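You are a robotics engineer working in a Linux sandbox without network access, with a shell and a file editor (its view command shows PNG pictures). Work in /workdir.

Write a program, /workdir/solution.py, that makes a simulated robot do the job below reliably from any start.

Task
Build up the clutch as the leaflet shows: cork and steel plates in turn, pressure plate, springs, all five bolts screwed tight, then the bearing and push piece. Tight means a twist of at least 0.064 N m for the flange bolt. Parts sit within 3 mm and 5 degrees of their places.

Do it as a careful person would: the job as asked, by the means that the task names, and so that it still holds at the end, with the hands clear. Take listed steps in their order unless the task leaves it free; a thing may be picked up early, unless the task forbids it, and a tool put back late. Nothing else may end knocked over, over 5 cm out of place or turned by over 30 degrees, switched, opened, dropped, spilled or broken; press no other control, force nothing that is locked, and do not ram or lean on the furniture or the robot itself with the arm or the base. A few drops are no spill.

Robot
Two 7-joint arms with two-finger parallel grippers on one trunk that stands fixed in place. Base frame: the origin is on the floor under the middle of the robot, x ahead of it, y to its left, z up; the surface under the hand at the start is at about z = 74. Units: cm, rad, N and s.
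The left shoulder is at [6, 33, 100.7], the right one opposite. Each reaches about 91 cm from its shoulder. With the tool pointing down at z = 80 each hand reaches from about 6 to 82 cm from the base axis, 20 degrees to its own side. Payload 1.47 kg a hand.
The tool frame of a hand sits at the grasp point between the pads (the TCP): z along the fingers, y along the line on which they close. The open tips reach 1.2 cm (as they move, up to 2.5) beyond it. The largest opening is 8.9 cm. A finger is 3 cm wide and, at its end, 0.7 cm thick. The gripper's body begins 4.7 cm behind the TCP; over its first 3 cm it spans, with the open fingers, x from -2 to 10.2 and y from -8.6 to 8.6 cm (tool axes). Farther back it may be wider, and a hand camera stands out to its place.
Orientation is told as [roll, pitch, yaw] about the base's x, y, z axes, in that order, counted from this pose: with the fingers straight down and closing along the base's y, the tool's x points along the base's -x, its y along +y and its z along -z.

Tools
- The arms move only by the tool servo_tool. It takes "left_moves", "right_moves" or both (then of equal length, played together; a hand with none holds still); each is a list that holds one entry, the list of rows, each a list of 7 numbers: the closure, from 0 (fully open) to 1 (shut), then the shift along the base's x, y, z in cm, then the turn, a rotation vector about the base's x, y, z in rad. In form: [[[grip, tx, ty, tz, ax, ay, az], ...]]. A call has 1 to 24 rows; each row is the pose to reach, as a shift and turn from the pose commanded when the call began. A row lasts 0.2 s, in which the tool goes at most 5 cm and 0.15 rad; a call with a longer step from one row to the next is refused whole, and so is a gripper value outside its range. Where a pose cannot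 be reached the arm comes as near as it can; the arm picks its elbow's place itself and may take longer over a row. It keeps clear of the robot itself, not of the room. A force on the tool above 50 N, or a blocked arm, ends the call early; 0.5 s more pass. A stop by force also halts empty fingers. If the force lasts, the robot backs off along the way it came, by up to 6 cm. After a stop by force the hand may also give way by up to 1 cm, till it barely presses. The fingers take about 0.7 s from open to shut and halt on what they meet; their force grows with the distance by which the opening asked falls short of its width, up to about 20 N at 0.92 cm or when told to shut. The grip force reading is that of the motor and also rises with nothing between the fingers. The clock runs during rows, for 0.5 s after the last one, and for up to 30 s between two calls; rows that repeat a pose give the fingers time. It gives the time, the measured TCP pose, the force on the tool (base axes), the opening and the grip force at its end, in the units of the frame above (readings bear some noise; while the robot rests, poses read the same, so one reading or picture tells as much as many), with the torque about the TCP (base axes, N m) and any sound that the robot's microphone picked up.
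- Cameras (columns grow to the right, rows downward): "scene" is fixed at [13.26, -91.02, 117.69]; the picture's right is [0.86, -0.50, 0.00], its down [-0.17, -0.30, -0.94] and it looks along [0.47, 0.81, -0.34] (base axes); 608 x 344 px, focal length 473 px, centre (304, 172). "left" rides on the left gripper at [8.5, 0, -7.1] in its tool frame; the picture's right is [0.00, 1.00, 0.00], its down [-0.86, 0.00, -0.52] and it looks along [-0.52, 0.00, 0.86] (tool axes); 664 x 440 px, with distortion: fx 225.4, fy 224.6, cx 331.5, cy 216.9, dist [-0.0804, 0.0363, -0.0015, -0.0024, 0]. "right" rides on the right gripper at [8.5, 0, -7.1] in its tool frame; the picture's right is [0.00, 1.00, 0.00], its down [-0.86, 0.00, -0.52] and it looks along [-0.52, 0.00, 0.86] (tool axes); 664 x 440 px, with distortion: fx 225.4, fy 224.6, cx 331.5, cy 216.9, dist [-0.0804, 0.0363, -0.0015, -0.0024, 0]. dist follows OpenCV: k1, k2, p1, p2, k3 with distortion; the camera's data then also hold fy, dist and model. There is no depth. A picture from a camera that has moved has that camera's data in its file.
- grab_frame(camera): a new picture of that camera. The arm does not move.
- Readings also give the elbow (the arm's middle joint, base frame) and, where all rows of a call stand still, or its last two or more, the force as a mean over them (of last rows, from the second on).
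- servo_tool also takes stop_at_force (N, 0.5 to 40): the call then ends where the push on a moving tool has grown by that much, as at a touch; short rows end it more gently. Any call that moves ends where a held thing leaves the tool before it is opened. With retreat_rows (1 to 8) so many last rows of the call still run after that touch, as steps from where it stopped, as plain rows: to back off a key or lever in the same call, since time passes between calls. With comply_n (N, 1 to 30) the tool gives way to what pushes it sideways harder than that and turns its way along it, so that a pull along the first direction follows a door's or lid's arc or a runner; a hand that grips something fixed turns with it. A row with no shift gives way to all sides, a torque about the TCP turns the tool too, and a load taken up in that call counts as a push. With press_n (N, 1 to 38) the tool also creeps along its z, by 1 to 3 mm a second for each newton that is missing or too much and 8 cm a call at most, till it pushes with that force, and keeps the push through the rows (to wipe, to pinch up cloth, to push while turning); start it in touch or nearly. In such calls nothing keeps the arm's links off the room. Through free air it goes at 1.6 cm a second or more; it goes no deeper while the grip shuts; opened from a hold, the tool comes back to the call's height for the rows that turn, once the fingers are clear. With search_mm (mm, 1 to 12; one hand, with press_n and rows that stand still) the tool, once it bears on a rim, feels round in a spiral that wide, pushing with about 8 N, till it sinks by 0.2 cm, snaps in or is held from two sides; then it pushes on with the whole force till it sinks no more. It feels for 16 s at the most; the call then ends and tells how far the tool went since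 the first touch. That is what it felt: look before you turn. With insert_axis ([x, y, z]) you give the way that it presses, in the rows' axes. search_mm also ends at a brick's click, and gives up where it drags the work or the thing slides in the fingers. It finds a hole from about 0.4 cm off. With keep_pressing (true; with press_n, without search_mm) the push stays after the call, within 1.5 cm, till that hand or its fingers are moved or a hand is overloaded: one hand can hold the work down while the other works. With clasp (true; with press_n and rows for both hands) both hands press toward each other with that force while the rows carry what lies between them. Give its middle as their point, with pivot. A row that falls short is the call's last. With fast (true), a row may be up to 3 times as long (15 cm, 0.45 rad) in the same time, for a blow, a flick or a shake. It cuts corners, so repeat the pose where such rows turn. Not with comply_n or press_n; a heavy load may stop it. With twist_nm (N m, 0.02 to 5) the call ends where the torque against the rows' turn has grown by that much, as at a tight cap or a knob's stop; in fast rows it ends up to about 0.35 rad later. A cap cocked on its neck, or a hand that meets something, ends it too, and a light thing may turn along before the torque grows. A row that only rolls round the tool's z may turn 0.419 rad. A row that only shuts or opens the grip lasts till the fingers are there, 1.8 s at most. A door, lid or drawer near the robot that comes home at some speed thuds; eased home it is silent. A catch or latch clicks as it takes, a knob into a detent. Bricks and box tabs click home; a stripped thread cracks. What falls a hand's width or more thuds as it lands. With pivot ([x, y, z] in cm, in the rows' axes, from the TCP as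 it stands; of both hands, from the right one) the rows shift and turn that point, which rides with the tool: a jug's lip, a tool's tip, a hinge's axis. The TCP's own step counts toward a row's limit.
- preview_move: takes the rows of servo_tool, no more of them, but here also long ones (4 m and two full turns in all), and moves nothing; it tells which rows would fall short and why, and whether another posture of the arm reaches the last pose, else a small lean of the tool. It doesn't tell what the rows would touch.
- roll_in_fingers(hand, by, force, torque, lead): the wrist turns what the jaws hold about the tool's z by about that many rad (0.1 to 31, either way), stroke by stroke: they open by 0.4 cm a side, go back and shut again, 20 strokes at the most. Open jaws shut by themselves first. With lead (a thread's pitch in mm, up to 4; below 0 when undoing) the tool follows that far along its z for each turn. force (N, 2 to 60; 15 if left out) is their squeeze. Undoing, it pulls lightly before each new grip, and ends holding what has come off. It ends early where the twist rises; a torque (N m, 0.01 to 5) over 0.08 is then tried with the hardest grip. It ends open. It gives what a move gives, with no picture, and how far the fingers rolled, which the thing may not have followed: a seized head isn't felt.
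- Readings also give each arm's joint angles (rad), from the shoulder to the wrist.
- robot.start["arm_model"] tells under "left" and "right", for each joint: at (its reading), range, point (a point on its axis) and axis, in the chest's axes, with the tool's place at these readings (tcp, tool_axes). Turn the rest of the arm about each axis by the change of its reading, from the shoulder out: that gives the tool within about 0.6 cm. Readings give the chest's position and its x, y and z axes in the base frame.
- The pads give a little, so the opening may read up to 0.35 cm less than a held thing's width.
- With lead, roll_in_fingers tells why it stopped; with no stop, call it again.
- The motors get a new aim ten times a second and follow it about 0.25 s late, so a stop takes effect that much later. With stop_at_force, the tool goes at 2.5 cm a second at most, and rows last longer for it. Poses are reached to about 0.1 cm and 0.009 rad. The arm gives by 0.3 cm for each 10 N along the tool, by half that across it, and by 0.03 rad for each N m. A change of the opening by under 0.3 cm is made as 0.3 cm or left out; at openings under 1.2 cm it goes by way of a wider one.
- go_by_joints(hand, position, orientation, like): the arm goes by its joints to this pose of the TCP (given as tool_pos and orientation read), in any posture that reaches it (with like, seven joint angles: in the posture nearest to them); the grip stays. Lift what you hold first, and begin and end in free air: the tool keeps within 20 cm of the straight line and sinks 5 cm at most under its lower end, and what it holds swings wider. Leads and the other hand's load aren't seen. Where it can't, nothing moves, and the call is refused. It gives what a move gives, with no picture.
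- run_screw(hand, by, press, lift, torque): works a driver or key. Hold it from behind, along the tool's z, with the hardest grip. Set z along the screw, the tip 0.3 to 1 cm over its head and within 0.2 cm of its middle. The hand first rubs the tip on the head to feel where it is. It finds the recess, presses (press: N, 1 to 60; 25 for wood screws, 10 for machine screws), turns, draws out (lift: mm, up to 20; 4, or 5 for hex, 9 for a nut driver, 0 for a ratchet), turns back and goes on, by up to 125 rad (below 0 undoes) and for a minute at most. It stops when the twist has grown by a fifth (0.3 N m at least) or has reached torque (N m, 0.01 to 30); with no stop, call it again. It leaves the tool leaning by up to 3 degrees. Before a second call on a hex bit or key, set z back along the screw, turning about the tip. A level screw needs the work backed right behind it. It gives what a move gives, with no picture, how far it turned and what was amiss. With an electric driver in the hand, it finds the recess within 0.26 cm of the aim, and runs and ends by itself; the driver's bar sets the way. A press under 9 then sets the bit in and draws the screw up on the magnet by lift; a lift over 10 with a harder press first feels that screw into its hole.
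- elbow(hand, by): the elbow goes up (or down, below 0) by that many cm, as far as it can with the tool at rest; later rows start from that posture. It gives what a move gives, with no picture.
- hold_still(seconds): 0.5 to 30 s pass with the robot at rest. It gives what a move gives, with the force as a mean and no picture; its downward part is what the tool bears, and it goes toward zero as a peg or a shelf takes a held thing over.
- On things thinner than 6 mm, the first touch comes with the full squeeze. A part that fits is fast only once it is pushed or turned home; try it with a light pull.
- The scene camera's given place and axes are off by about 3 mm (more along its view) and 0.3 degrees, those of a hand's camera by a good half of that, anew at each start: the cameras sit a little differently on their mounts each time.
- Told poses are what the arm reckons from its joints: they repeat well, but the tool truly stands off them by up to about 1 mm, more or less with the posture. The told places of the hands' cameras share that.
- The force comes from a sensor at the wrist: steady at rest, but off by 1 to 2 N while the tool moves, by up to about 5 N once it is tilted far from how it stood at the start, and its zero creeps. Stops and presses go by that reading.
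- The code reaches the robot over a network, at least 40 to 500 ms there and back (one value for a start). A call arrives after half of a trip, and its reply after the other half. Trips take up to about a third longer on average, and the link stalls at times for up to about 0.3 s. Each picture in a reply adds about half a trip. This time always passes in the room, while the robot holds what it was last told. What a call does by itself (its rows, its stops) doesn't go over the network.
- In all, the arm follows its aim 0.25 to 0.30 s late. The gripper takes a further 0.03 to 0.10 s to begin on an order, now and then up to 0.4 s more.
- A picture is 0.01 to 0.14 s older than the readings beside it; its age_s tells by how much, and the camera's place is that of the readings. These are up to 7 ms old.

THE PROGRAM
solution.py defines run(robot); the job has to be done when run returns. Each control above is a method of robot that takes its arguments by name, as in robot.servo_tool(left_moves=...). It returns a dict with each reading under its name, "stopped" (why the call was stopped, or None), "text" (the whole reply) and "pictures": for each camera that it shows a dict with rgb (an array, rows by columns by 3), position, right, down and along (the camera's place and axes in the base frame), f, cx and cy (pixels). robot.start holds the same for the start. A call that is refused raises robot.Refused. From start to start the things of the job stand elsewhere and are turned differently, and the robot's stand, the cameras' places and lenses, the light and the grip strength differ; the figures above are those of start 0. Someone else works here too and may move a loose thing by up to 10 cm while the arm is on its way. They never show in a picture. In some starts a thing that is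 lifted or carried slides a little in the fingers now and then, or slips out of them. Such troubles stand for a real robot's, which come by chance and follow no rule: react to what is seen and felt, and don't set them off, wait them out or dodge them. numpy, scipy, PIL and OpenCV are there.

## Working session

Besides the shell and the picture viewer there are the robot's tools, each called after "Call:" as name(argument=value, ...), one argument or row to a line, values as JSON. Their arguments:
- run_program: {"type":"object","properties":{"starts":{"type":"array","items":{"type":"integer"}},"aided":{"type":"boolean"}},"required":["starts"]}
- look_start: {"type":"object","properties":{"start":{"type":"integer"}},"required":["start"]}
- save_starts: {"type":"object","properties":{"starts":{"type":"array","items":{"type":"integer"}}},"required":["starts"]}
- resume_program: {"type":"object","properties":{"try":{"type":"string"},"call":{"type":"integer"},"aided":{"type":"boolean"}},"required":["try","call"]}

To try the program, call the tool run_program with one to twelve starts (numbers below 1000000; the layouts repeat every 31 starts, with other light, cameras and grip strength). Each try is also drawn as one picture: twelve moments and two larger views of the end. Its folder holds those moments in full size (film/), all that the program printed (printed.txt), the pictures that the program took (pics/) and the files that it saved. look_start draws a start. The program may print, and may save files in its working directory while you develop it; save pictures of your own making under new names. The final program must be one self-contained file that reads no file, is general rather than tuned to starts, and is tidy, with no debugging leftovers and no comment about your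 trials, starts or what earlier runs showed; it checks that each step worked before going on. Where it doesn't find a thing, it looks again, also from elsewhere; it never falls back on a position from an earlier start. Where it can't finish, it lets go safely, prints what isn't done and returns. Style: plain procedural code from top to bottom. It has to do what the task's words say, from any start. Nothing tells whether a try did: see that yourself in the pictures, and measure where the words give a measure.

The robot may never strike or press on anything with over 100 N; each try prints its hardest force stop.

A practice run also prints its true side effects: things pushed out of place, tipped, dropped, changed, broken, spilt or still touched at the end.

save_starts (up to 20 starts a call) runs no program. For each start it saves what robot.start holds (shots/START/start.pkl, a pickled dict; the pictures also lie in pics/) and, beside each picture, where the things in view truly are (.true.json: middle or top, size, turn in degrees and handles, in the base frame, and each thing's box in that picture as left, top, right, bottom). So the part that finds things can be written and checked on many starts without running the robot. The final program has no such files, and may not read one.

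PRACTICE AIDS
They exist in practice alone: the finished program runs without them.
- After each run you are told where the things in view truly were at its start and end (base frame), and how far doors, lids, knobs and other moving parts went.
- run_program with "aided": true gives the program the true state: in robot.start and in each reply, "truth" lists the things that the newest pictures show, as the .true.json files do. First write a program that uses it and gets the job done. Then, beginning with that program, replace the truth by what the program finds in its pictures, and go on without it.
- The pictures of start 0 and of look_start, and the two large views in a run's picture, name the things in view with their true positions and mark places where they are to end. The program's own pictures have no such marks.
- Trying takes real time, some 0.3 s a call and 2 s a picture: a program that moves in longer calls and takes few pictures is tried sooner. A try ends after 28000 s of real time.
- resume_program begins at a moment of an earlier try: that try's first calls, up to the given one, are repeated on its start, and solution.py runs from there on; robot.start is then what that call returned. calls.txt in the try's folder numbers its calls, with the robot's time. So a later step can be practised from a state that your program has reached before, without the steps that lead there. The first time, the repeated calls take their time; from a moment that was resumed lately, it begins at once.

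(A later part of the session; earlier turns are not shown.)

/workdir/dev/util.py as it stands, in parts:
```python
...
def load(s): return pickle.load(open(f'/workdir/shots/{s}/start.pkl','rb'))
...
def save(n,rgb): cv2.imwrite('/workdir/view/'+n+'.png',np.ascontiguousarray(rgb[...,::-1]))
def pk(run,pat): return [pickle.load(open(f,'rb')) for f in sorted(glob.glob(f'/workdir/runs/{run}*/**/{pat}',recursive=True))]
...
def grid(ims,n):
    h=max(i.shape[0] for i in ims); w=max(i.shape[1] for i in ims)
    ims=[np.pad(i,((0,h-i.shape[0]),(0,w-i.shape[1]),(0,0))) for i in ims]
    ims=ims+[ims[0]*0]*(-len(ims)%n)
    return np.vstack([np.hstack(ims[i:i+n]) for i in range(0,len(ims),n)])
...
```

```bash
cd /workdir; ls -ld --time-style=full-iso runs/*/film.png; cat runs/006*/printed.txt | cut -c1-450 | head -90
```

```text
-rw-r--r-- 1 agent agent 1207894 1970-01-01 00:00:00.000000000 +0000 runs/004_start0/film.png
-rw-r--r-- 1 agent agent 1401360 1970-01-01 00:00:00.000000000 +0000 runs/005_start0/film.png
-rw-r--r-- 1 agent agent 1196190 1970-01-01 00:00:00.000000000 +0000 runs/006_start0/film.png
-rw-r--r-- 1 agent agent 1358574 1970-01-01 00:00:00.000000000 +0000 runs/006_start31/film.png
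-rw-r--r-- 1 agent agent 1376163 1970-01-01 00:00:00.000000000 +0000 runs/006_start62/film.png
-rw-r--r-- 1 agent agent 1341746 1970-01-01 00:00:00.000000000 +0000 runs/006_start93/film.png
right hand would fall short: row 1 (row 1: joint 1 at its end (1 is at the shoulder); short by 14.4 cm and 0.0 rad; no clear posture reaches the last pose from here) {'stopped': None, 'right hand would fall short': 'row 1 (row 1: joint 1 at its end (1 is at the shoulder); short by 14.4 cm and 0.0 rad; no clear posture reaches the last pose from here)'}
right hand would fall short: row 1 (row 1: joint 7 at its end (1 is at the shoulder); short by 0.1 cm and 0.157 rad; another posture of the arm reaches the last pose)
every row is in reach
gbj 3.1 [49.99, -29.97, 91.98] [0.0, 0.0, -1.571] [0.67, -0.049, -0.595, 2.229, -0.031, 0.955, -1.477] [10.11, -33.51, 130.19] None fk [ 49.92 -29.92  91.98]
gbj 7.7 [50.02, -29.96, 92.02] [-0.002, 0.002, 1.573] [0.255, -0.042, -0.183, 2.231, -0.012, 0.951, 1.646] [10.01, -32.91, 130.2] None fk [ 49.95 -29.95  91.96]
gbj 10.3 [75.94, -33.0, 89.9] [0.002, 0.0, 1.567] [0.044, 0.99, -0.11, 0.745, 0.093, 1.412, 1.543] [33.31, -32.41, 112.39] None fk [ 75.97 -33.    89.87]
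gbj 14.3 [49.94, -9.98, 92.01] [0.0, 0.002, -1.569] [0.168, 0.14, 0.328, 2.019, -0.052, 0.988, -1.052] [14.61, -29.8, 129.0] None fk [49.93 -9.92 92.06]
fine 15.3 [50.05, -10.06, 92.03] [0.0, 0.002, -1.571] [0.166, 0.143, 0.326, 2.016, -0.052, 0.99, -1.052] [14.68, -29.79, 128.98] None fk [ 50.05 -10.08  92.02]
fine 16.3 [49.95, -9.99, 91.93] [0.0, 0.002, -1.571] [0.168, 0.143, 0.326, 2.019, -0.052, 0.986, -1.051] [14.68, -29.79, 128.98] None fk [49.99 -9.99 91.93]
fine 17.4 [50.1, -9.93, 91.98] [-0.005, -0.005, -1.571] [0.171, 0.152, 0.326, 2.004, -0.061, 1.002, -1.044] [14.91, -29.8, 128.9] None fk [50.08 -9.96 91.99]
fine 18.4 [49.94, -10.0, 92.06] [0.007, -0.002, -1.571] [0.169, 0.138, 0.328, 2.023, -0.059, 0.983, -1.044] [14.49, -29.79, 128.99] None fk [49.95 -9.98 92.03]
fine 19.4 [50.14, -10.11, 91.94] [0.0, 0.002, -1.562] [0.166, 0.147, 0.326, 2.014, -0.052, 0.988, -1.063] [14.8, -29.79, 129.0] None fk [ 50.13 -10.03  91.93]
fine 20.4 [50.08, -10.19, 91.82] [0.0, 0.001, -1.554] [0.164, 0.145, 0.326, 2.021, -0.052, 0.984, -1.073] [14.71, -29.89, 128.99] None fk [ 50.04 -10.18  91.77]
fine 21.5 [50.06, -10.03, 91.96] [0.0, 0.002, -1.562] [0.166, 0.143, 0.326, 2.018, -0.052, 0.988, -1.061] [14.7, -29.79, 129.0] None fk [ 50.03 -10.09  91.96]
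fine 22.5 [50.14, -10.09, 91.79] [-0.005, -0.005, -1.562] [0.168, 0.154, 0.326, 2.009, -0.061, 0.995, -1.056] [14.99, -29.79, 128.9] None fk [ 50.11 -10.09  91.75]
still 24.3 [50.14, -10.08, 91.82] [-0.003, -0.005, -1.562] [0.168, 0.152, 0.326, 2.009, -0.061, 0.997, -1.056] [14.99, -29.79, 128.9] None fk [ 50.09 -10.11  91.83]
servo 26.5 [44.94, -40.03, 92.08] [0.002, 0.002, -1.567] [-0.141, -0.19, -0.037, 2.386, -0.005, 0.944, -1.749] [5.62, -33.1, 130.5] None fk [ 44.94 -40.    92.03]
still 28.4 [44.95, -40.02, 92.08] [0.002, 0.0, -1.569] [-0.141, -0.19, -0.035, 2.386, -0.009, 0.944, -1.745] [5.62, -33.1, 130.5] None fk [ 44.94 -39.98  92.03]
servo 31.1 [77.98, -33.26, 84.21] [0.0, 0.0, -1.569] [-0.009, 1.258, 0.023, 0.415, -0.021, 1.468, -1.571] [35.53, -33.1, 104.72] None fk [ 77.98 -33.28  84.28]
servo 34.6 [49.98, -10.03, 92.01] [0.002, 0.0, -1.569] [0.332, 0.134, 0.157, 2.019, -0.026, 0.986, -1.072] [14.31, -29.29, 128.98] None fk [49.99 -9.95 92.1 ]
fast 36.6 [44.99, -40.12, 91.95] [-0.005, 0.0, 2.709] [-0.052, -0.188, -0.126, 2.386, -0.023, 0.941, 0.269] [5.59, -33.61, 130.49] None fk [ 44.98 -40.07  91.92]
still 38.4 [45.05, -39.98, 91.97] [-0.002, 0.002, 2.714] [-0.051, -0.187, -0.124, 2.384, -0.026, 0.941, 0.272] [5.59, -33.61, 130.49] None fk [ 45.06 -40.02  91.96]
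servo 43.0 [55.0, -15.0, 95.04] [-0.002, -0.004, -1.574] [0.243, 0.19, 0.119, 1.857, -0.028, 1.098, -1.194] [16.22, -29.79, 128.52] None fk [ 55.   -14.98  95.03]
tilt 45.5 [54.93, -14.95, 95.04] [0.021, 1.105, -1.552] [-0.136, 0.257, 0.103, 2.054, 1.175, 1.271, -2.265] [18.4, -34.22, 127.69] None fk [ 54.92 -14.93  95.02]
servo 47.9 [55.07, -15.13, 94.96] [-0.002, 0.0, -1.576] [0.23, 0.19, 0.127, 1.859, -0.026, 1.096, -1.197] [16.2, -29.9, 128.49] None fk [ 55.06 -15.19  94.97]
servo 50.7 [54.89, -14.89, 94.96] [0.002, -0.004, -0.194] [0.124, 0.188, 0.25, 1.868, -0.052, 1.089, -2.555] [16.22, -30.4, 128.49] None fk [ 54.83 -14.82  94.96]
tilt 53.2 [55.0, -15.0, 95.01] [0.377, -1.056, -0.426] [0.016, -0.086, 0.393, 2.435, -2.199, 0.429, -0.464] [8.28, -31.01, 130.3] None fk [ 55.   -14.99  95.  ]
servo 55.8 [55.05, -15.0, 95.05] [-0.002, -0.002, -0.199] [0.108, 0.195, 0.264, 1.857, -0.059, 1.096, -2.548] [16.41, -30.48, 128.5] None fk [ 55.07 -14.99  95.05]
servo 59.5 [55.02, -14.89, 94.93] [0.0, -0.002, 1.068] [-0.618, 1.567, 2.056, 1.745, -1.477, 2.046, -3.06] [32.6, -46.2, 103.21] None fk [ 55.02 -14.89  94.97]
gles: [-0.618, 1.567, 2.056, 1.745, -1.477, 2.046, -3.06]
right_elbow: [32.6, -46.2, 103.21]
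right hand out of reach, approached as far as the arm can: row 10 (row 10: joint 7 at its end (1 is at the shoulder); short by 0.0 cm and 0.14 rad)
right joints allow a turn about the tool's z of: [6.109, 0.0]
chest position: [0.0, 0.0, 100.7]
chest axes: [[1.0, 0.0, 0.0], [0.0, 1.0, 0.0], [0.0, 0.0, 1.0]]
right hand would fall short: row 1 (row 1: the arm is stretched; short by 7.2 cm and 0.0 rad; no clear posture reaches the last pose from here; it does with the tool turned by [0.367, -0.367, 0.0] rad about the base axes) {'stopped': None, 'right hand would fall short': 'row 1 (row 1: the arm is stretched; short by 7.2 cm and 0.0 rad; no clear posture reaches the last pose from here; it does with the tool turned by [0.367, -0.367, 0.0] rad about 
every row is in reach
every row is in reach
gbj 2.1 [50.02, -30.0, 92.03] [0.004, 0.0, -1.571] [0.138, -0.04, -0.068, 2.229, -0.003, 0.951, -1.501] [9.99, -32.79, 130.21] None fk [ 50.01 -29.95  91.98]
gbj 5.6 [50.05, -30.0, 91.95] [0.002, -0.003, 1.571] [-1.656, -1.051, 1.349, 2.138, 1.019, 1.468, 0.89] [13.2, -8.71, 116.3] None fk [ 49.99 -30.    91.96]
gbj 8.0 [76.03, -32.92, 90.04] [0.003, -0.002, 1.569] [-2.806, -1.227, 1.932, 0.654, 1.082, 1.641, 1.3] [34.3, -28.4, 108.8] None fk [ 75.99 -32.83  89.97]
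gbj 11.8 [50.01, -9.96, 91.99] [0.0, 0.002, -1.569] [-1.593, -0.305, 1.991, 2.007, 0.328, 1.03, -1.33] [11.0, -22.19, 128.01] None fk [49.98 -9.97 92.02]
fine 12.6 [49.96, -10.01, 92.02] [0.0, 0.0, -1.571] [-1.588, -0.304, 1.988, 2.009, 0.325, 1.03, -1.326] [10.99, -22.3, 128.0] None fk [49.9  -9.96 92.01]
fine 13.4 [49.98, -10.02, 92.02] [0.0, 0.0, -1.571] [-1.59, -0.304, 1.988, 2.009, 0.325, 1.03, -1.326] [10.99, -22.3, 128.0] None fk [ 49.94 -10.05  92.01]
fine 14.2 [50.09, -10.0, 92.01] [0.0, 0.0, -1.571] [-1.597, -0.311, 1.991, 2.004, 0.332, 1.031, -1.332] [11.08, -22.09, 127.88] None fk [ 50.12 -10.06  91.99]
fine 15.0 [49.97, -10.04, 92.0] [0.0, 0.0, -1.571] [-1.59, -0.304, 1.988, 2.009, 0.326, 1.03, -1.326] [11.0, -22.3, 128.0] None fk [ 49.94 -10.04  92.01]
fine 15.9 [50.04, -10.06, 91.9] [0.0, 0.002, -1.558] [-1.597, -0.307, 1.993, 2.009, 0.33, 1.026, -1.342] [11.08, -22.19, 128.0] None fk [ 50.05 -10.07  91.9 ]
fine 16.7 [50.15, -10.11, 91.9] [0.002, 0.002, -1.558] [-1.6, -0.311, 1.993, 2.007, 0.332, 1.028, -1.346] [11.09, -22.19, 127.9] None fk [ 50.12 -10.17  91.87]
fine 17.5 [50.16, -10.1, 91.89] [-0.003, -0.007, -1.558] [-1.606, -0.319, 1.997, 1.998, 0.333, 1.04, -1.346] [11.19, -21.9, 127.8] None fk [ 50.12 -10.16  91.88]
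fine 18.4 [50.02, -10.07, 91.89] [0.001, 0.0, -1.559] [-1.595, -0.307, 1.991, 2.009, 0.33, 1.026, -1.342] [10.99, -22.19, 127.98] None fk [ 50.06 -10.07  91.93]
still 19.9 [50.02, -10.07, 91.88] [0.001, 0.0, -1.559] [-1.595, -0.307, 1.991, 2.009, 0.33, 1.026, -1.342] [11.09, -22.19, 128.0] None fk [ 50.06 -10.07  91.93]
servo 22.8 [45.05, -40.01, 91.98] [0.0, -0.002, -1.576] [-2.012, 0.555, 1.948, 2.349, -0.586, 1.094, -1.276] [4.49, -47.6, 126.6] None fk [ 45.07 -40.    91.99]
still 24.3 [45.04, -40.01, 91.97] [0.0, -0.002, -1.576] [-2.012, 0.555, 1.948, 2.349, -0.586, 1.094, -1.276] [4.49, -47.6, 126.6] None fk [ 45.07 -40.    91.99]
servo 27.0 [77.88, -33.19, 84.26] [0.0, 0.005, -1.567] [-0.145, 1.311, 0.756, 0.405, -0.721, 1.529, -1.447] [35.49, -33.69, 104.52] None fk [ 77.89 -33.26  84.25]
servo 29.5 [49.96, -10.08, 91.97] [0.004, -0.002, -1.569] [-0.698, 0.415, 1.304, 2.002, -0.464, 1.07, -0.754] [19.31, -37.48, 126.9] None fk [ 49.97 -10.1   91.98]
fast 31.5 [45.02, -39.99, 92.06] [-0.005, -0.002, 2.709] [-2.175, 0.412, 2.065, 2.365, -0.419, 1.019, 0.588] [4.39, -43.4, 128.59] None fk [ 45.03 -40.01  92.1 ]
still 33.1 [45.04, -39.92, 92.07] [-0.001, -0.002, 2.71] [-2.169, 0.407, 2.063, 2.363, -0.417, 1.021, 0.588] [4.6, -43.3, 128.6] None fk [ 45.04 -39.89  92.05]
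servo 37.5 [54.94, -15.06, 95.06] [-0.007, 0.0, -1.569] [-0.744, 0.517, 1.302, 1.829, -0.531, 1.22, -0.85] [20.98, -39.92, 125.5] None fk [ 54.95 -15.11  95.07]
tilt 40.5 [55.02, -15.01, 94.87] [0.002, 1.103, -1.569] [-1.267, 1.262, 1.529, 2.14, -0.243, 0.735, -1.339] [19.41, -58.08, 109.41] None fk [ 54.99 -15.02  94.85]
servo 42.8 [54.99, -15.05, 94.96] [0.004, -0.002, -1.574] [-0.742, 0.496, 1.288, 1.841, -0.517, 1.197, -0.853] [20.6, -39.6, 125.78] None fk [ 55.02 -15.11  94.98]
servo 45.4 [54.99, -14.92, 95.09] [0.0, 0.002, -0.19] [-0.803, 0.756, 1.499, 1.805, -0.775, 1.353, -2.072] [23.91, -43.99, 121.79] None fk [ 55.   -14.95  95.05]
tilt 47.6 [55.02, -15.03, 94.92] [0.384, -1.061, -0.435] [-1.358, 0.393, 1.84, 2.499, -2.175, 0.761, -0.756] [13.0, -41.59, 128.28] None fk [ 55.05 -15.03  94.97]
servo 49.8 [55.01, -14.93, 95.05] [0.005, 0.002, -0.199] [-0.803, 0.695, 1.457, 1.815, -0.714, 1.307, -2.101] [23.11, -43.2, 122.81] None fk [ 55.06 -15.02  95.04]
servo 52.5 [55.0, -15.06, 94.97] [-0.002, -0.004, 1.066] [-0.623, 1.569, 2.058, 1.751, -1.478, 2.046, -3.06] [32.48, -46.31, 103.19] None fk [ 54.98 -15.03  94.99]
 [-0.623, 1.569, 2.058, 1.751, -1.478, 2.046, -3.06]
right_elbow: [32.48, -46.31, 103.19]
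right hand out of reach, approached as far as the arm can: row 10 (row 10: joint 7 at its end (1 is at the shoulder); short by 0.0 cm and 0.14 rad)
right joints allow a turn about the tool's z of: [6.109, 0.0]
chest position: [-0.0, -0.02, 100.7]
chest axes: [[1.0, 0.0, 0.0], [0.0, 1.0, 0.0], [0.0, 0.0, 1.0]]
right hand would fall short: row 1 (row 1: the arm is stretched; short by 5.1 cm and 0.0 rad; no clear posture reaches the last pose from here; it does with the tool turned by [0.367, -0.367, 0.0] rad about the base axes) {'stopped': None, 'right hand would fall short': 'row 1 (row 1: the arm is stretched; short by 5.1 cm and 0.0 rad; no clear posture reaches the last pose from here; it does with the tool turned by [0.367, -0.367, 0.0] rad about 
every row is in reach
every row is in reach
gbj 3.3 [50.01, -30.06, 91.98] [-0.002, 0.0, -1.572] [0.061, -0.038, 0.007, 2.225, 0.0, 0.956, -1.503] [10.09, -32.68, 130.2] None fk [ 50.03 -30.01  92.03]
gbj 7.1 [49.99, -30.04, 91.99] [0.0, 0.002, 1.569] [-1.655, -1.056, 1.346, 2.14, 1.019, 1.468, 0.89] [13.22, -8.6, 116.19] None fk [ 49.96 -30.12  92.02]
gbj 9.8 [75.98, -33.03, 89.92] [0.003, 0.005, 1.567] [-2.803, -1.225, 1.934, 0.661, 1.073, 1.635, 1.3] [34.2, -28.29, 108.79] None fk [ 76.   -33.05  89.99]
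gbj 13.8 [49.94, -9.94, 92.03] [0.002, -0.002, -1.569] [-1.59, -0.304, 1.991, 2.009, 0.321, 1.028, -1.323] [10.99, -22.3, 128.01] None fk [49.94 -9.97 92.  ]
fine 15.0 [50.08, -10.1, 92.01] [0.002, -0.002, -1.571] [-1.595, -0.305, 1.991, 2.007, 0.325, 1.028, -1.326] [11.08, -22.29, 127.99] None fk [ 50.1  -10.09  92.05]
fine 16.1 [50.0, -9.95, 91.99] [-0.005, 0.003, -1.571] [-1.604, -0.311, 1.998, 2.0, 0.333, 1.038, -1.332] [11.11, -22.1, 127.87] None fk [50.06 -9.99 92.01]
fine 17.2 [49.95, -10.04, 91.99] [0.003, -0.002, -1.573] [-1.588, -0.304, 1.988, 2.011, 0.321, 1.026, -1.323] [11.0, -22.29, 128.01] None fk [ 49.96 -10.05  91.97]
fine 18.4 [50.04, -9.93, 91.96] [-0.002, 0.002, -1.566] [-1.602, -0.311, 1.998, 2.002, 0.333, 1.035, -1.337] [11.1, -22.09, 127.9] None fk [50.03 -9.94 91.96]
fine 19.5 [50.08, -10.09, 91.96] [-0.002, 0.002, -1.557] [-1.602, -0.309, 1.997, 2.004, 0.33, 1.033, -1.346] [11.1, -22.18, 128.0] None fk [ 50.06 -10.05  91.96]
fine 20.6 [50.15, -10.14, 91.85] [0.003, -0.002, -1.564] [-1.597, -0.311, 1.993, 2.009, 0.328, 1.025, -1.339] [11.1, -22.1, 127.92] None fk [ 50.1  -10.12  91.83]
fine 21.7 [50.14, -10.13, 91.86] [0.002, -0.002, -1.562] [-1.599, -0.311, 1.995, 2.007, 0.33, 1.026, -1.34] [11.1, -22.1, 127.92] None fk [ 50.12 -10.05  91.87]
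fine 22.8 [50.0, -10.06, 91.95] [-0.002, 0.002, -1.557] [-1.599, -0.307, 1.995, 2.005, 0.33, 1.033, -1.346] [11.11, -22.22, 128.0] None fk [ 50.01 -10.01  91.99]
still 24.7 [49.99, -10.08, 91.95] [-0.002, 0.002, -1.557] [-1.597, -0.307, 1.993, 2.007, 0.328, 1.031, -1.344] [11.11, -22.22, 128.0] None fk [ 50.01 -10.07  91.95]
servo 27.1 [45.01, -40.01, 91.97] [-0.002, 0.0, -1.566] [-2.012, 0.552, 1.948, 2.347, -0.579, 1.094, -1.29] [4.51, -47.5, 126.69] None fk [ 45.09 -39.93  92.05]
still 29.0 [45.02, -40.0, 91.97] [-0.002, 0.002, -1.573] [-2.014, 0.552, 1.948, 2.349, -0.579, 1.094, -1.286] [4.51, -47.5, 126.69] None fk [ 45.01 -39.97  91.98]
servo 32.0 [77.92, -33.14, 84.27] [0.002, -0.003, -1.562] [-0.143, 1.312, 0.775, 0.405, -0.747, 1.531, -1.443] [35.49, -33.59, 104.51] None fk [ 77.95 -33.09  84.37]
servo 35.6 [50.1, -10.04, 92.09] [0.0, 0.0, -1.575] [-0.702, 0.44, 1.316, 1.99, -0.483, 1.087, -0.738] [19.71, -37.9, 126.71] None fk [ 50.1  -10.08  92.06]
```

```bash
cd /workdir
cat > dev/m1.py <<'EOF'
import numpy as np, cv2, pickle, time
from scipy.spatial.transform import Rotation as Rot
R0 = np.diag([-1., 1., -1.]); UP=np.array([0,0,1.])
S = {}
def log(*a):
    open('log.txt','a').write('%.0f '%S['r'].get('time',0)+' '.join(str(np.round(x,3)) if isinstance(x,(np.ndarray,float)) else str(x) for x in a)+'\n')
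def rot(v): return cv2.Rodrigues(np.asarray(v,float))[0]
def rz(a): return rot([0,0,a])
def ry(a): return rot([0,a,0])
def rx(a): return rot([a,0,0])
def rv(R): return Rot.from_matrix(R).as_rotvec()
def pol(a,r=1.): return np.array([r*np.cos(a),r*np.sin(a),0])
def init(robot):
    S['robot']=robot; S['r']=dict(robot.start); S['n']=0
    S['grip']={h:(1. if S['r'][h+'_gripper_force']>5 else 1-S['r'][h+'_finger_gap']/8.88) for h in('left','right')}
    S['arm']=robot.start.get('arm_model') or pickle.loads(ARM)
def upd(r):
    S['r'].update(r); return r
def pose(h):
    r=S['r']; return np.array(r[h+'_tool_pos']), Rot.from_euler('xyz',r[h+'_orientation']).as_matrix()@R0
def fk(h,q):
    m=S['arm'][h]; R=np.eye(3); t=np.array([0,0,100.7]); P=[];A=[]
    for i in range(7):
        p=R@m['point'][i]+t; a=R@m['axis'][i]; P.append(p);A.append(a)
        Q=rot(a*(q[i]-m['at'][i])); R=Q@R; t=Q@(t-p)+p
    return R@m['tcp']+t,R@np.array(m['tool_axes']).T,np.array(P),np.array(A)
def ik(h,p,R):
    s=1 if h=='right' else -1
    rng=np.array(S['arm'][h]['range']); az=np.arctan2(p[1]+33*s,p[0]-6)
    q=np.array([s*az,.4,0,1.6,0,1.2,0]); Q=fk(h,q)[1]
    w=Q.T@R; q[6]=np.arctan2(w[1,0]-w[0,1],w[0,0]+w[1,1])*np.sign(fk(h,q)[3][6]@Q[:,2])
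    for k in range(60):
        x,Q,P,A=fk(h,q)
        e=np.r_[(p-x)/30,rv(R@Q.T)]
        if np.linalg.norm(e)<1e-4: break
        J=np.vstack([np.cross(A,x-P).T/30,A.T])*[1,1,.1,1,1,1,1]
        dq=J.T@np.linalg.solve(J@J.T+1e-4*np.eye(6),e)*[1,1,.1,1,1,1,1]
        q=q+dq*min(1,.4/max(1e-9,abs(dq).max())); q[6]=(q[6]+np.pi)%(2*np.pi)-np.pi
    ok=np.linalg.norm(e)<1e-3 and (q>rng[:,0]+.1).all() and (q<rng[:,1]-.1).all()
    return q,ok
def travel(h,p,R):
    q,ok=ik(h,np.array(p,float),R)
    if not ok: log('IK not ok',q)
    r=upd(S['robot'].go_by_joints(hand=h,position=[float(x) for x in p],orientation=[float(x) for x in Rot.from_matrix(R@R0).as_euler('xyz')],like=[float(x) for x in q]))
    return r
def move(h,p=None,R=None,gap=None,step=4.,astep=.14,hold=0,**kw):
    p0,Ra=pose(h)
    p=p0 if p is None else np.array(p,float); R=Ra if R is None else R
    if gap is not None: S['grip'][h]=float(np.clip(1-gap/8.88,0,1))
    d=p-p0; w=rv(R@Ra.T)
    n=int(min(24-hold,max(1,np.ceil(np.linalg.norm(d)/step),np.ceil(np.linalg.norm(w)/astep))))
    rows=[[S['grip'][h],*(d*(i+1)/n),*(w*(i+1)/n)] for i in range(n)]; rows+=[rows[-1]]*hold
    r=upd(S['robot'].servo_tool(**{h+'_moves':[[[float(x) for x in row] for row in rows]]},**kw))
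    if r['stopped']: log('  stopped',r['stopped'][:110])
    return r
def st(h,n=''):
    r=S['r']; log(n,r[h+'_tool_pos'],r[h+'_orientation'],'gap',r[h+'_finger_gap'],r[h+'_gripper_force'],'F',r[h+'_contact_force'],r[h+'_ft_torque'])
def extra(r):
    log('   ',[l for l in r['text'].split('\n') if not any(k in l.split(':')[0] for k in('time','left_','right_','chest','joints allow'))])
def fine(h,p,R,tol=.05):
    for k in range(4):
        p0,Ra=pose(h)
        if np.linalg.norm(p-p0)<tol and np.linalg.norm(rv(R@Ra.T))<.006: break
        g=1 if np.linalg.norm(p-p0)>.3 else .6
        move(h,p0+g*(p-p0),rot(g*rv(R@Ra.T))@Ra)
def go(h,p,R,gap=None,safe=92):
    p0,Ra=pose(h)
    if p0[2]<safe-2: move(h,[p0[0],p0[1],safe])
    travel(h,[p[0],p[1],max(safe,p[2])],R)
    return move(h,p,R,gap)
def shot(h,name=''):
    r=S['robot'].grab_frame(camera=h)
    pic=r['pictures'][h]
    pickle.dump({'pic':pic,'r':{k:v for k,v in S['r'].items() if k not in('pictures',)},'truth':r.get('truth')},open('p%03d_%s_%s.pkl'%(S['n'],h,name),'wb')); S['n']+=1
    S['truth']=r.get('truth')
    return pic
def near(name,p):
    T=[t for t in S['truth'] or [] if name in t['name']]
    if T:
        t=min(T,key=lambda t:np.linalg.norm(np.array(t['centre'])-p)); log('   TRUTH',t['name'],t['centre'],t['yaw'],t['tilt'],t['foot_top_z']); return t
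CAM=np.array([8.5,0,-7.1])
def look(h,target,dist,yaw=0.,pitch=0.,name='',gap=None):
    R=rz(yaw)@ry(pitch)@R0
    go(h,np.array(target)-R@np.array([-.52,0,.854])*dist-R@CAM,R,gap)
    return shot(h,name)
EOF
python3 - <<'EOF'
import pickle
d=pickle.load(open('/workdir/shots/0/start.pkl','rb'))
open('/workdir/dev/m1.py','a').write('ARM=%r\n'%pickle.dumps(d['arm_model']))
EOF
cat > dev/e1.py <<'EOF'
C=np.array([56.5,0,0])
def ring(h,c,yaw,kind,want):
    sym=45 if kind=='cork' else 30
    a=np.radians(yaw+sym/2+sym*round((want-yaw-sym/2)/sym))
    b=np.radians(112.5 if kind=='cork' else -105)
    s=1 if h=='right' else -1
    rg=5.18 if kind=='cork' else 5.0
    R=rz(a+s*np.pi/2*-1)@R0 if h=='left' else rz(a+np.pi/2)@R0
    R=rz(a+np.pi/2)@R0
    p=np.array([*c,75.4-.2+2.55])+pol(a,rg)
    if not ik(h,p,R)[1]: R=rz(np.pi)@R
    go(h,p+UP*3,R,2.8); move(h,p,R,step=1); fine(h,p,R,.07); st(h,'at ring')
    move(h,gap=0); st(h,'shut'); p1,R1=pose(h)
    move(h,p+UP*6,R,step=1); st(h,'lifted'); shot(h,'held'); t=near(kind,p)
    rel=R1.T@(np.array([*c,75.4])-p1)
    R2=rz(b-a)@R1
    p2=C+UP*ZR-R2@rel
    go(h,p2+UP*3.5,R2); fine(h,p2+UP*3.5,R2); st(h,'hover'); shot(h,'hover'); near(kind,C+UP*83)
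    move(h,p2+UP*.3,R2,step=.6,stop_at_force=5); fine(h,p2+UP*.3,R2); st(h,'low');
    r=move(h,p2-UP*.8,R2,step=.1,stop_at_force=2); st(h,'touch'); shot(h,'touch'); near(kind,C+UP*80)
    r=move(h,gap=S['r'][h+'_finger_gap']+.7,hold=1); st(h,'open'); extra(r)
    move(h,pose(h)[0]+UP*10); shot(h,'after'); near(kind,C+UP*81)
ZR=80.9
def run(robot):
    init(robot)
    travel('right',[45,-35,97],rz(-1.2)@R0)
    h='left'
    a=np.radians(112.5)
    for r_,n in ((6.3,'wall'),(4.25,'hub')):
        go(h,C+pol(a,r_)+UP*84,rz(a+np.pi/2)@R0,0); move(h,C+pol(a,r_)+UP*82,step=.1,stop_at_force=2); st(h,n)
    ring('left',(51.1,38.6),-65,'cork',180)
    travel('left',[45,35,97],rz(1.2)@R0)
    ring('right',(51.1,-36.7),-56,'steel',180)
    travel('right',[45,-35,97],rz(-1.2)@R0)
    ring('left',(67.1,38.4),-13,'cork',180)
    travel('left',[45,35,97],rz(1.2)@R0)
    ring('right',(74.4,-37.2),-37,'steel',180)
EOF
cat dev/m1.py dev/e1.py > solution.py; cd dev; python3 -c "
exec(open('m1.py').read())
S['arm']=pickle.loads(ARM)
t=time.time()
for h,p,R in (('right',[45,-35,97],rz(-1.2)@R0),('left',[45,35,97],rz(1.2)@R0),('left',[54,5,84],rz(3.53)@R0),('right',[55,-5,84],rz(-.26)@R0),('right',[77,-33,78],rz(1)@R0),('right',[55,-15,87],ry(-1.1)@rz(-.2)@R0)): print(*ik(h,np.array(p),R))
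print(time.time()-t)
"
```

```text
[-5.12576336e-02 -2.63683229e-01  8.99409940e-07  2.30665268e+00
  7.70248203e-05  1.09875233e+00 -1.99291271e+00] True
[-5.13090545e-02 -2.64214096e-01 -1.40513918e-06  2.30710022e+00
 -9.77834361e-05  1.09859944e+00 -1.99283971e+00] True
[ 5.28226460e-01  4.29155055e-01 -3.72039397e-07  1.85247240e+00
 -1.93463825e-04  8.59826098e-01  9.16751425e-01] True
[ 5.19163626e-01  4.55279591e-01  8.68882172e-07  1.81218131e+00
  1.14675339e-04  8.74275167e-01 -2.36251354e+00] True
[-1.00529422e-05  1.13073384e+00  3.87086137e-07  8.27451797e-01
  1.22321461e-04  1.18352151e+00  2.14154414e+00] True
[ 4.60727704e-01  1.21205934e-01 -1.66881876e-03  2.45476510e+00
 -2.40016368e+00  6.24549003e-01 -2.18162176e-01] True
0.010476350784301758
```

Call:
run_program(
  starts=[0],
  aided=true,
)

```text
start 0: the program ran to its end; ended at 179 s after 114 calls; force stops 0; side effects: none; picture: runs/007_start0/film.png
truly, at the start (base frame, cm): cork friction plate middle [50.9, 22.6, 75.5], turned -91.0 degrees; steel clutch plate middle [50.8, -20.7, 75.5], turned -78.0 degrees; cork friction plate middle [51.1, 38.6, 75.5], turned -65.0 degrees; steel clutch plate middle [51.1, -36.7, 75.5], turned -56.0 degrees; cork friction plate middle [66.9, 22.4, 75.5], turned -39.0 degrees; steel clutch plate middle [74.4, -37.2, 75.5], turned -37.0 degrees; cork friction plate middle [67.1, 38.4, 75.5], turned -13.0 degrees; pressure plate middle [71.5, -19.0, 75.6], turned -73.0 degrees; clutch spring middle [69.4, 17.7, 77.3], turned 104.0 degrees; clutch spring middle [52.5, -22.0, 76.1], turned -119.0 degrees; clutch spring middle [56.6, 19.3, 75.6], turned -111.0 degrees; clutch spring middle [45.1, 16.0, 74.7], turned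 -158.0 degrees; clutch spring middle [50.1, -21.8, 75.2], turned 91.0 degrees; release bearing middle [44.4, 30.4, 74.5], turned 103.0 degrees; push piece middle [65.7, -7.5, 75.2], turned -9.0 degrees; flange bolt middle [49.9, 9.5, 74.9], turned 118.0 degrees
truly, at the end (base frame, cm): cork friction plate middle [50.8, 22.6, 75.5], turned -91.0 degrees; steel clutch plate middle [50.7, -20.7, 75.5], turned -79.0 degrees; cork friction plate middle [56.4, 0.0, 78.1], turned -135.0 degrees; steel clutch plate middle [50.1, -36.5, 75.5], turned -55.0 degrees; cork friction plate middle [66.7, 22.3, 75.5], turned -37.0 degrees; steel clutch plate middle [73.5, -37.2, 75.5], turned -36.0 degrees; cork friction plate middle [56.5, 0.0, 78.4], turned -90.0 degrees; pressure plate middle [71.5, -19.0, 75.6], turned -73.0 degrees; clutch spring middle [69.3, 17.7, 77.3], turned 105.0 degrees; clutch spring middle [52.4, -22.1, 76.1], turned -120.0 degrees; clutch spring middle [56.6, 19.3, 75.6], turned -111.0 degrees; clutch spring middle [45.1, 16.0, 74.7], turned -158.0 degrees; clutch spring middle [50.0, -21.8, 75.2], turned 90.0 degrees; release bearing middle [44.4, 30.4, 74.5], turned 103.0 degrees; push piece middle [65.7, -7.5, 75.2], turned -9.0 degrees; flange bolt middle [49.9, 9.5, 74.9], turned 118.0 degrees
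```

```bash
cd /workdir; cut -c1-170 runs/007*/log.txt
```

```text
13   stopped stopped in row 11 (left hand): the force on the tool changed by as much as was asked; the commanded pose now l
13 wall [54.16, 5.78, 83.15] [0.004, -0.005, -2.752] gap 0.0 16.4 F [-0.1, 0.2, 0.7] [-0.02, -0.01, 0.01]
21   stopped stopped in row 16 (left hand): the force on the tool changed by as much as was asked; the commanded pose now l
21 hub [54.86, 3.9, 82.64] [0.0, 0.002, -2.753] gap 0.0 16.4 F [0.0, 0.0, 0.4] [0.0, 0.0, 0.0]
33 at ring [46.02, 38.41, 77.88] [0.002, -0.002, -1.527] gap 2.85 0.3 F [0.0, 1.9, 7.1] [-0.01, -0.14, 0.05]
34 shut [45.84, 38.24, 77.54] [-0.007, -0.004, -1.529] gap 1.45 19.9 F [0.5, 0.4, 2.6] [0.03, -0.03, 0.01]
36 lifted [45.89, 38.38, 83.68] [-0.007, 0.004, -1.527] gap 1.45 20.1 F [0.0, 0.1, -0.4] [-0.01, 0.02, 0.0]
36    TRUTH cork friction plate [51.0, 38.6, 82.0] -66.0 5 [81.1, 82.9]
47 hover [54.37, 4.77, 86.52] [-0.006, 0.0, -2.749] gap 1.45 20.2 F [0.1, 0.0, -0.2] [0.01, 0.03, 0.01]
47    TRUTH cork friction plate [56.3, 0.0, 84.8] -136.0 5 [83.9, 85.8]
49 low [54.34, 4.82, 83.37] [-0.006, -0.002, -2.749] gap 1.45 19.9 F [-0.1, -0.2, -0.1] [0.03, -0.01, 0.0]
51   stopped stopped in row 5 (left hand): the force on the tool changed by as much as was asked; the commanded pose now li
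51 touch [54.39, 4.78, 83.23] [-0.007, -0.006, -2.751] gap 1.45 19.4 F [0.0, 0.3, 0.9] [0.01, 0.04, 0.01]
51    TRUTH cork friction plate [56.3, 0.0, 81.5] -136.0 5 [80.6, 82.5]
53 open [54.3, 4.84, 83.22] [-0.007, -0.006, -2.751] gap 2.15 0.2 F [0.0, -0.2, 0.1] [0.03, 0.01, 0.01]
53     []
55    TRUTH cork friction plate [56.4, 0.0, 78.1] -135.0 0 [78.0, 78.3]
68 at ring [46.3, -35.73, 77.87] [0.002, 0.0, -1.763] gap 2.8 0.5 F [0.7, 0.7, 8.7] [-0.01, -0.19, 0.02]
70 shut [45.93, -35.73, 77.44] [-0.009, -0.004, -1.763] gap 0.0 14.9 F [-1.6, 0.0, 3.8] [0.11, 0.02, 0.02]
72 lifted [46.2, -35.84, 83.6] [-0.004, 0.0, -1.763] gap 0.0 15.7 F [-0.1, 0.1, 0.1] [-0.03, 0.0, -0.01]
72    TRUTH steel clutch plate [50.1, -36.5, 75.5] -55.0 0 [75.4, 75.6]
83 hover [55.18, -5.05, 86.42] [-0.007, -0.009, -0.26] gap 0.0 15.6 F [-0.1, 0.3, 0.2] [-0.05, 0.0, 0.0]
83    TRUTH steel clutch plate [50.7, -20.7, 75.5] -79.0 0 [75.4, 75.6]
88 low [55.15, -5.12, 83.24] [-0.009, -0.007, -0.26] gap 0.0 15.4 F [-0.4, -0.4, 0.1] [0.05, -0.05, -0.01]
92   stopped stopped in row 12 (right hand): the force on the tool changed by as much as was asked; the commanded pose now 
92 touch [55.22, -4.98, 82.31] [-0.01, -0.002, -0.262] gap 0.0 15.3 F [-0.1, 0.2, 0.8] [-0.02, 0.01, 0.0]
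92    TRUTH steel clutch plate [50.7, -20.7, 75.5] -79.0 0 [75.4, 75.6]
94 open [55.24, -4.95, 82.38] [-0.007, -0.003, -0.262] gap 0.8 0.1 F [0.3, 1.0, 1.6] [0.03, -0.02, -0.03]
94     []
95    TRUTH steel clutch plate [50.7, -20.7, 75.5] -79.0 0 [75.4, 75.6]
110 at ring [62.04, 37.57, 77.88] [0.001, -0.004, -1.407] gap 2.75 0.1 F [-0.1, 0.4, 6.1] [0.02, -0.08, -0.01]
111 shut [62.07, 37.51, 77.91] [0.004, 0.0, -1.405] gap 1.45 20.0 F [0.9, 0.6, 6.0] [-0.02, -0.09, 0.02]
113 lifted [61.74, 37.53, 83.25] [-0.016, 0.002, -1.405] gap 1.45 19.9 F [-0.2, 0.1, -0.2] [0.0, -0.01, 0.01]
113    TRUTH cork friction plate [66.8, 38.3, 80.8] -13.0 1 [80.5, 81.1]
122 hover [54.5, 4.77, 86.89] [0.002, 0.002, -2.752] gap 1.45 19.9 F [0.0, -0.1, -0.2] [0.03, 0.0, 0.01]
122    TRUTH cork friction plate [56.4, -0.1, 84.5] -90.0 0 [84.4, 84.7]
129 low [54.51, 4.68, 83.72] [0.0, 0.001, -2.744] gap 1.45 20.4 F [0.2, 0.0, -0.2] [0.03, 0.04, 0.0]
132   stopped stopped in row 8 (left hand): the force on the tool changed by as much as was asked; the commanded pose now li
132 touch [54.54, 4.7, 83.23] [0.005, 0.007, -2.752] gap 1.45 19.7 F [0.1, -0.2, 0.6] [0.02, 0.03, 0.01]
132    TRUTH cork friction plate [56.5, -0.2, 80.9] -90.0 0 [80.7, 81.1]
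134 open [54.54, 4.7, 83.23] [0.005, 0.007, -2.752] gap 2.15 0.0 F [0.0, 0.1, 0.1] [-0.01, 0.01, 0.01]
134     []
135    TRUTH cork friction plate [56.5, 0.0, 78.4] -90.0 0 [78.3, 78.6]
150 at ring [69.53, -37.89, 77.86] [0.0, 0.002, -1.433] gap 2.8 1.3 F [-0.3, 0.4, 5.7] [-0.01, -0.09, 0.0]
152 shut [69.38, -37.94, 77.52] [-0.005, 0.007, -1.433] gap 0.0 15.7 F [-0.3, 0.3, 1.8] [-0.05, -0.01, -0.01]
154 lifted [69.39, -37.89, 83.65] [-0.005, -0.005, -1.433] gap 0.0 16.0 F [-0.1, 0.1, 0.2] [-0.02, -0.01, -0.01]
154    TRUTH steel clutch plate [73.5, -37.2, 75.5] -36.0 0 [75.4, 75.6]
164 hover [55.25, -4.94, 86.5] [-0.005, 0.009, -0.263] gap 0.0 15.7 F [-0.2, 0.1, 0.3] [-0.01, -0.02, -0.01]
164    TRUTH steel clutch plate [50.7, -20.7, 75.5] -79.0 0 [75.4, 75.6]
166 low [55.21, -4.91, 83.35] [-0.004, 0.009, -0.263] gap 0.0 16.2 F [-0.2, 0.0, 0.4] [0.0, -0.02, 0.0]
170   stopped stopped in row 12 (right hand): the force on the tool changed by as much as was asked; the commanded pose now 
170 touch [55.2, -4.88, 82.34] [-0.008, 0.002, -0.264] gap 0.0 15.6 F [0.3, 0.0, 0.5] [0.0, 0.05, 0.0]
170    TRUTH steel clutch plate [50.7, -20.7, 75.5] -79.0 0 [75.4, 75.6]
177 open [55.22, -4.87, 82.41] [-0.007, 0.0, -0.265] gap 0.8 0.1 F [0.6, 0.3, 2.5] [0.04, -0.03, -0.02]
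177     []
178    TRUTH steel clutch plate [50.7, -20.7, 75.5] -79.0 0 [75.4, 75.6]
```

```bash
cd /workdir
cat > dev/v1.py <<'EOF'
from scipy.optimize import least_squares
from scipy.ndimage import gaussian_filter1d, map_coordinates
def unit(v): return v/np.linalg.norm(v,axis=-1,keepdims=True)
def circle(r,n,z=0.,a0=0.):
    a=a0+np.arange(n)*2*np.pi/n; return np.stack([r*np.cos(a),r*np.sin(a),z+0*a],1)
class View:
    def __init__(s,pic,tool=None,gap=8.88,fix=np.zeros(6)):
        s.pic=pic; s.rgb=pic['rgb'].astype(np.float32); s.gap=gap; s.tool=tool; s.set(fix)
    def set(s,fix):
        A=np.array([s.pic['right'],s.pic['down'],s.pic['along']],float).T
        s.pos=np.array(s.pic['position'])+A@fix[:3]; s.A=A@rot(fix[3:])
    def project(s,P):
        c=(P-s.pos)@s.A; z=np.maximum(c[...,2],.5); x=c[...,0]/z; y=c[...,1]/z; p=s.pic
        k1,k2,p1,p2,k3=p['dist']; r=np.minimum(x*x+y*y,4); g=1+k1*r+k2*r*r+k3*r**3
        return np.stack([p['f']*(x*g+2*p1*x*y+p2*(r+2*x*x))+p['cx'],p['fy']*(y*g+p1*(r+2*y*y)+2*p2*x*y)+p['cy']],-1)
    def sample(s,uv,img=None):
        img=s.rgb if img is None else img
        m=uv.reshape(-1,uv.shape[-2],2).astype(np.float32)
        return cv2.remap(img,m,None,cv2.INTER_LINEAR,borderMode=cv2.BORDER_REPLICATE).reshape(*uv.shape[:-1],*img.shape[2:])
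    def free(s):
        if not hasattr(s,'mask'):
            m=np.ones(s.rgb.shape[:2],np.uint8); m[368:]=0; g=s.gap/2; tip=tip_reach(s.gap); p,R=s.tool
            for sg in (-1,1):
                for (y0,y1,z0),(y2,y3,z1),x in (((0,.7,0),(0,.75,-2.1),1.5),((0,1.35,-2.1),(0,1.35,-4.7),1.5),((0,2.2,-3.6),(-1,5,-7),1.9)):
                    c=[[sx*x,sg*(g+y),tip+z] for sx in(-1,1) for y,z in((y0,z0),(y1,z0),(y2,z1),(y3,z1))]
                    cv2.fillConvexPoly(m,cv2.convexHull(s.project(np.array(c)@R.T+p).round().astype(np.int32)),0)
            s.mask=cv2.erode(m,np.ones((7,7),np.uint8),borderValue=0).astype(np.float32)
        return s.mask
def tip_reach(gap): return np.interp(gap,[0,1.8,3.6,5.3,7,8.9],[2.48,2.54,2.48,2.28,1.9,1.26])
def ring_outline(kind):
    n,r0,r1,w=(8,5.9,6.45,.6) if kind=='cork' else (12,4.7,4.35,.4)
    P=[];N=[]
    for r,sg in ((5.9,1),(4.7,-1)):
        c=circle(r,96,a0=.03)
        if r==r0: c=c[np.abs(np.sin((np.arctan2(c[:,1],c[:,0])+np.pi/n)%(2*np.pi/n)-np.pi/n))*r>w+.15]
        P+=list(c); N+=list(sg*c/r)
    for k in range(n):
        R=rz(2*np.pi*k/n); m=np.sqrt(r0**2-w*w)
        for y in (-.4*w,.4*w): P.append(R@[r1,y,0]); N.append(R@[np.sign(r1-r0),0,0])
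        for sg in(-1,1):
            for f in(.4,.55,.7): P.append(R@[m+f*(r1-m),sg*w,0]); N.append(R@[0,sg,0])
    return np.array(P),np.array(N)
def find_edges(v,P,N,reach):
    uv=v.project(P); n=v.project(P+.02*N)-uv
    t=unit(v.project(P+.02*np.cross(N,v.up))-uv); m=np.stack([t[:,1],-t[:,0]],1); n=m*np.sign((m*n).sum(1))[:,None]
    s=np.arange(-reach-2,reach+2.01,.25)
    prof=sum(v.sample(uv[:,None]+s[None,:,None]*n[:,None]+k*t[:,None]) for k in(-.8,0,.8))/3
    g=np.linalg.norm(gaussian_filter1d(prof,2.4,axis=1,order=1),axis=2)*4
    peak=(g>=np.roll(g,1,1))&(g>np.roll(g,-1,1))&(np.abs(s)<=reach)
    sc=np.sqrt(g)*peak*np.exp(-.5*(s/reach)**2); k=sc.argmax(1).clip(1,len(s)-2); i=np.arange(len(P))
    a,b,c=g[i,k-1],g[i,k],g[i,k+1]
    off=s[k]+.25*np.clip(.5*(a-c)/np.minimum(a-2*b+c,-1e-6),-1,1)
    w=np.minimum(b/8,1)*(sc.max(1)>0)*(v.sample(uv[None],v.free())[0]>.9)
    return uv+off[:,None]*n,n,w
def ring_edges(v,kind,c,R,reach):
    P,N=ring_outline(kind); W=P@R.T+c; M=N@R.T
    k=(unit(v.pos-W)*M).sum(1)<.12
    v.up=R[:,2]
    return (P[k],*find_edges(v,W[k],M[k],reach))
EOF
cd dev; cat > t1.py <<'EOF'
from util import *
exec(open('m1.py').read()); exec(open('v1.py').read())
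def mk(p,h):
    r=p['r']; return View(p['pic'],(np.array(r[h+'_tool_pos']),Rot.from_euler('xyz',r[h+'_orientation']).as_matrix()@R0),r[h+'_finger_gap'])
if __name__=='__main__':
    V=[mk(p,'right') for p in pk('005','p*cal.pkl')]
    for sel,fz in (([0,1,2,3],1),([0,1,2,3,4,5],1),([0,1,2,3,4,5],0),([0,2],1),([1,3],1),([0,1],1)):
        U=[V[i] for i in sel]
        x=np.r_[np.zeros(6),51.1,-36.7,75.6,np.radians(-56)]
        for reach in (5,3,1.5,1.5):
            for v in U: v.set(x[:6])
            E=[ring_edges(v,'steel',x[6:9],rz(x[9]),reach) for v in U]
            def f(x):
                out=[x[:3]/.3*2,x[3:6]/.004*2,[(x[8]-75.6)*100*fz]]
                for v,(P,e,n,w) in zip(U,E):
                    v.set(x[:6]); out.append(w*((v.project(P@rz(x[9]).T+x[6:9])-e)*n).sum(1))
                return np.concatenate(out)
            x=least_squares(f,x,loss='soft_l1',f_scale=.5,x_scale=[1]*3+[.1]*3+[1]*3+[.1]).x
        print(sel,x[:3].round(3),np.degrees(x[3:6]).round(2),x[6:9].round(2),np.degrees(x[9]).round(2),np.median(abs(f(x))).round(2))
    ims=[]
    for v,h in [(V[0],0)]+[(mk(p,'left'),0) for p in pk('007','p*left_hover.pkl')]+[(mk(p,'left'),0) for p in pk('007','p*left_after.pkl')][:1]:
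        im=(v.rgb*(0.6+0.4*v.free()[...,None])+(1-v.free()[...,None])*[60,0,0]).clip(0,255).astype(np.uint8); ims.append(im)
    save('a',grid(ims,2))
EOF
python3 t1.py
```

```text
[0, 1, 2, 3] [ 0.113  0.093 -0.339] [ 0.03  0.01 -0.  ] [ 51.11 -36.78  75.6 ] -56.22 0.1
[0, 1, 2, 3, 4, 5] [ 0.162  0.156 -0.355] [ 0.23 -0.13  0.02] [ 51.11 -36.78  75.6 ] -56.28 0.1
[0, 1, 2, 3, 4, 5] [ 0.164  0.046 -0.277] [ 0.02 -0.14  0.03] [ 51.11 -36.78  75.51] -56.29 0.11
[0, 2] [ 0.113  0.08  -0.342] [-0.01  0.01 -0.  ] [ 51.1  -36.78  75.6 ] -56.29 0.11
[1, 3] [ 0.112  0.093 -0.333] [0.03 0.02 0.  ] [ 51.12 -36.79  75.6 ] -56.15 0.08
[0, 1] [ 0.108  0.096 -0.322] [ 0.03 -0.   -0.01] [ 51.11 -36.79  75.6 ] -56.24 0.09
```

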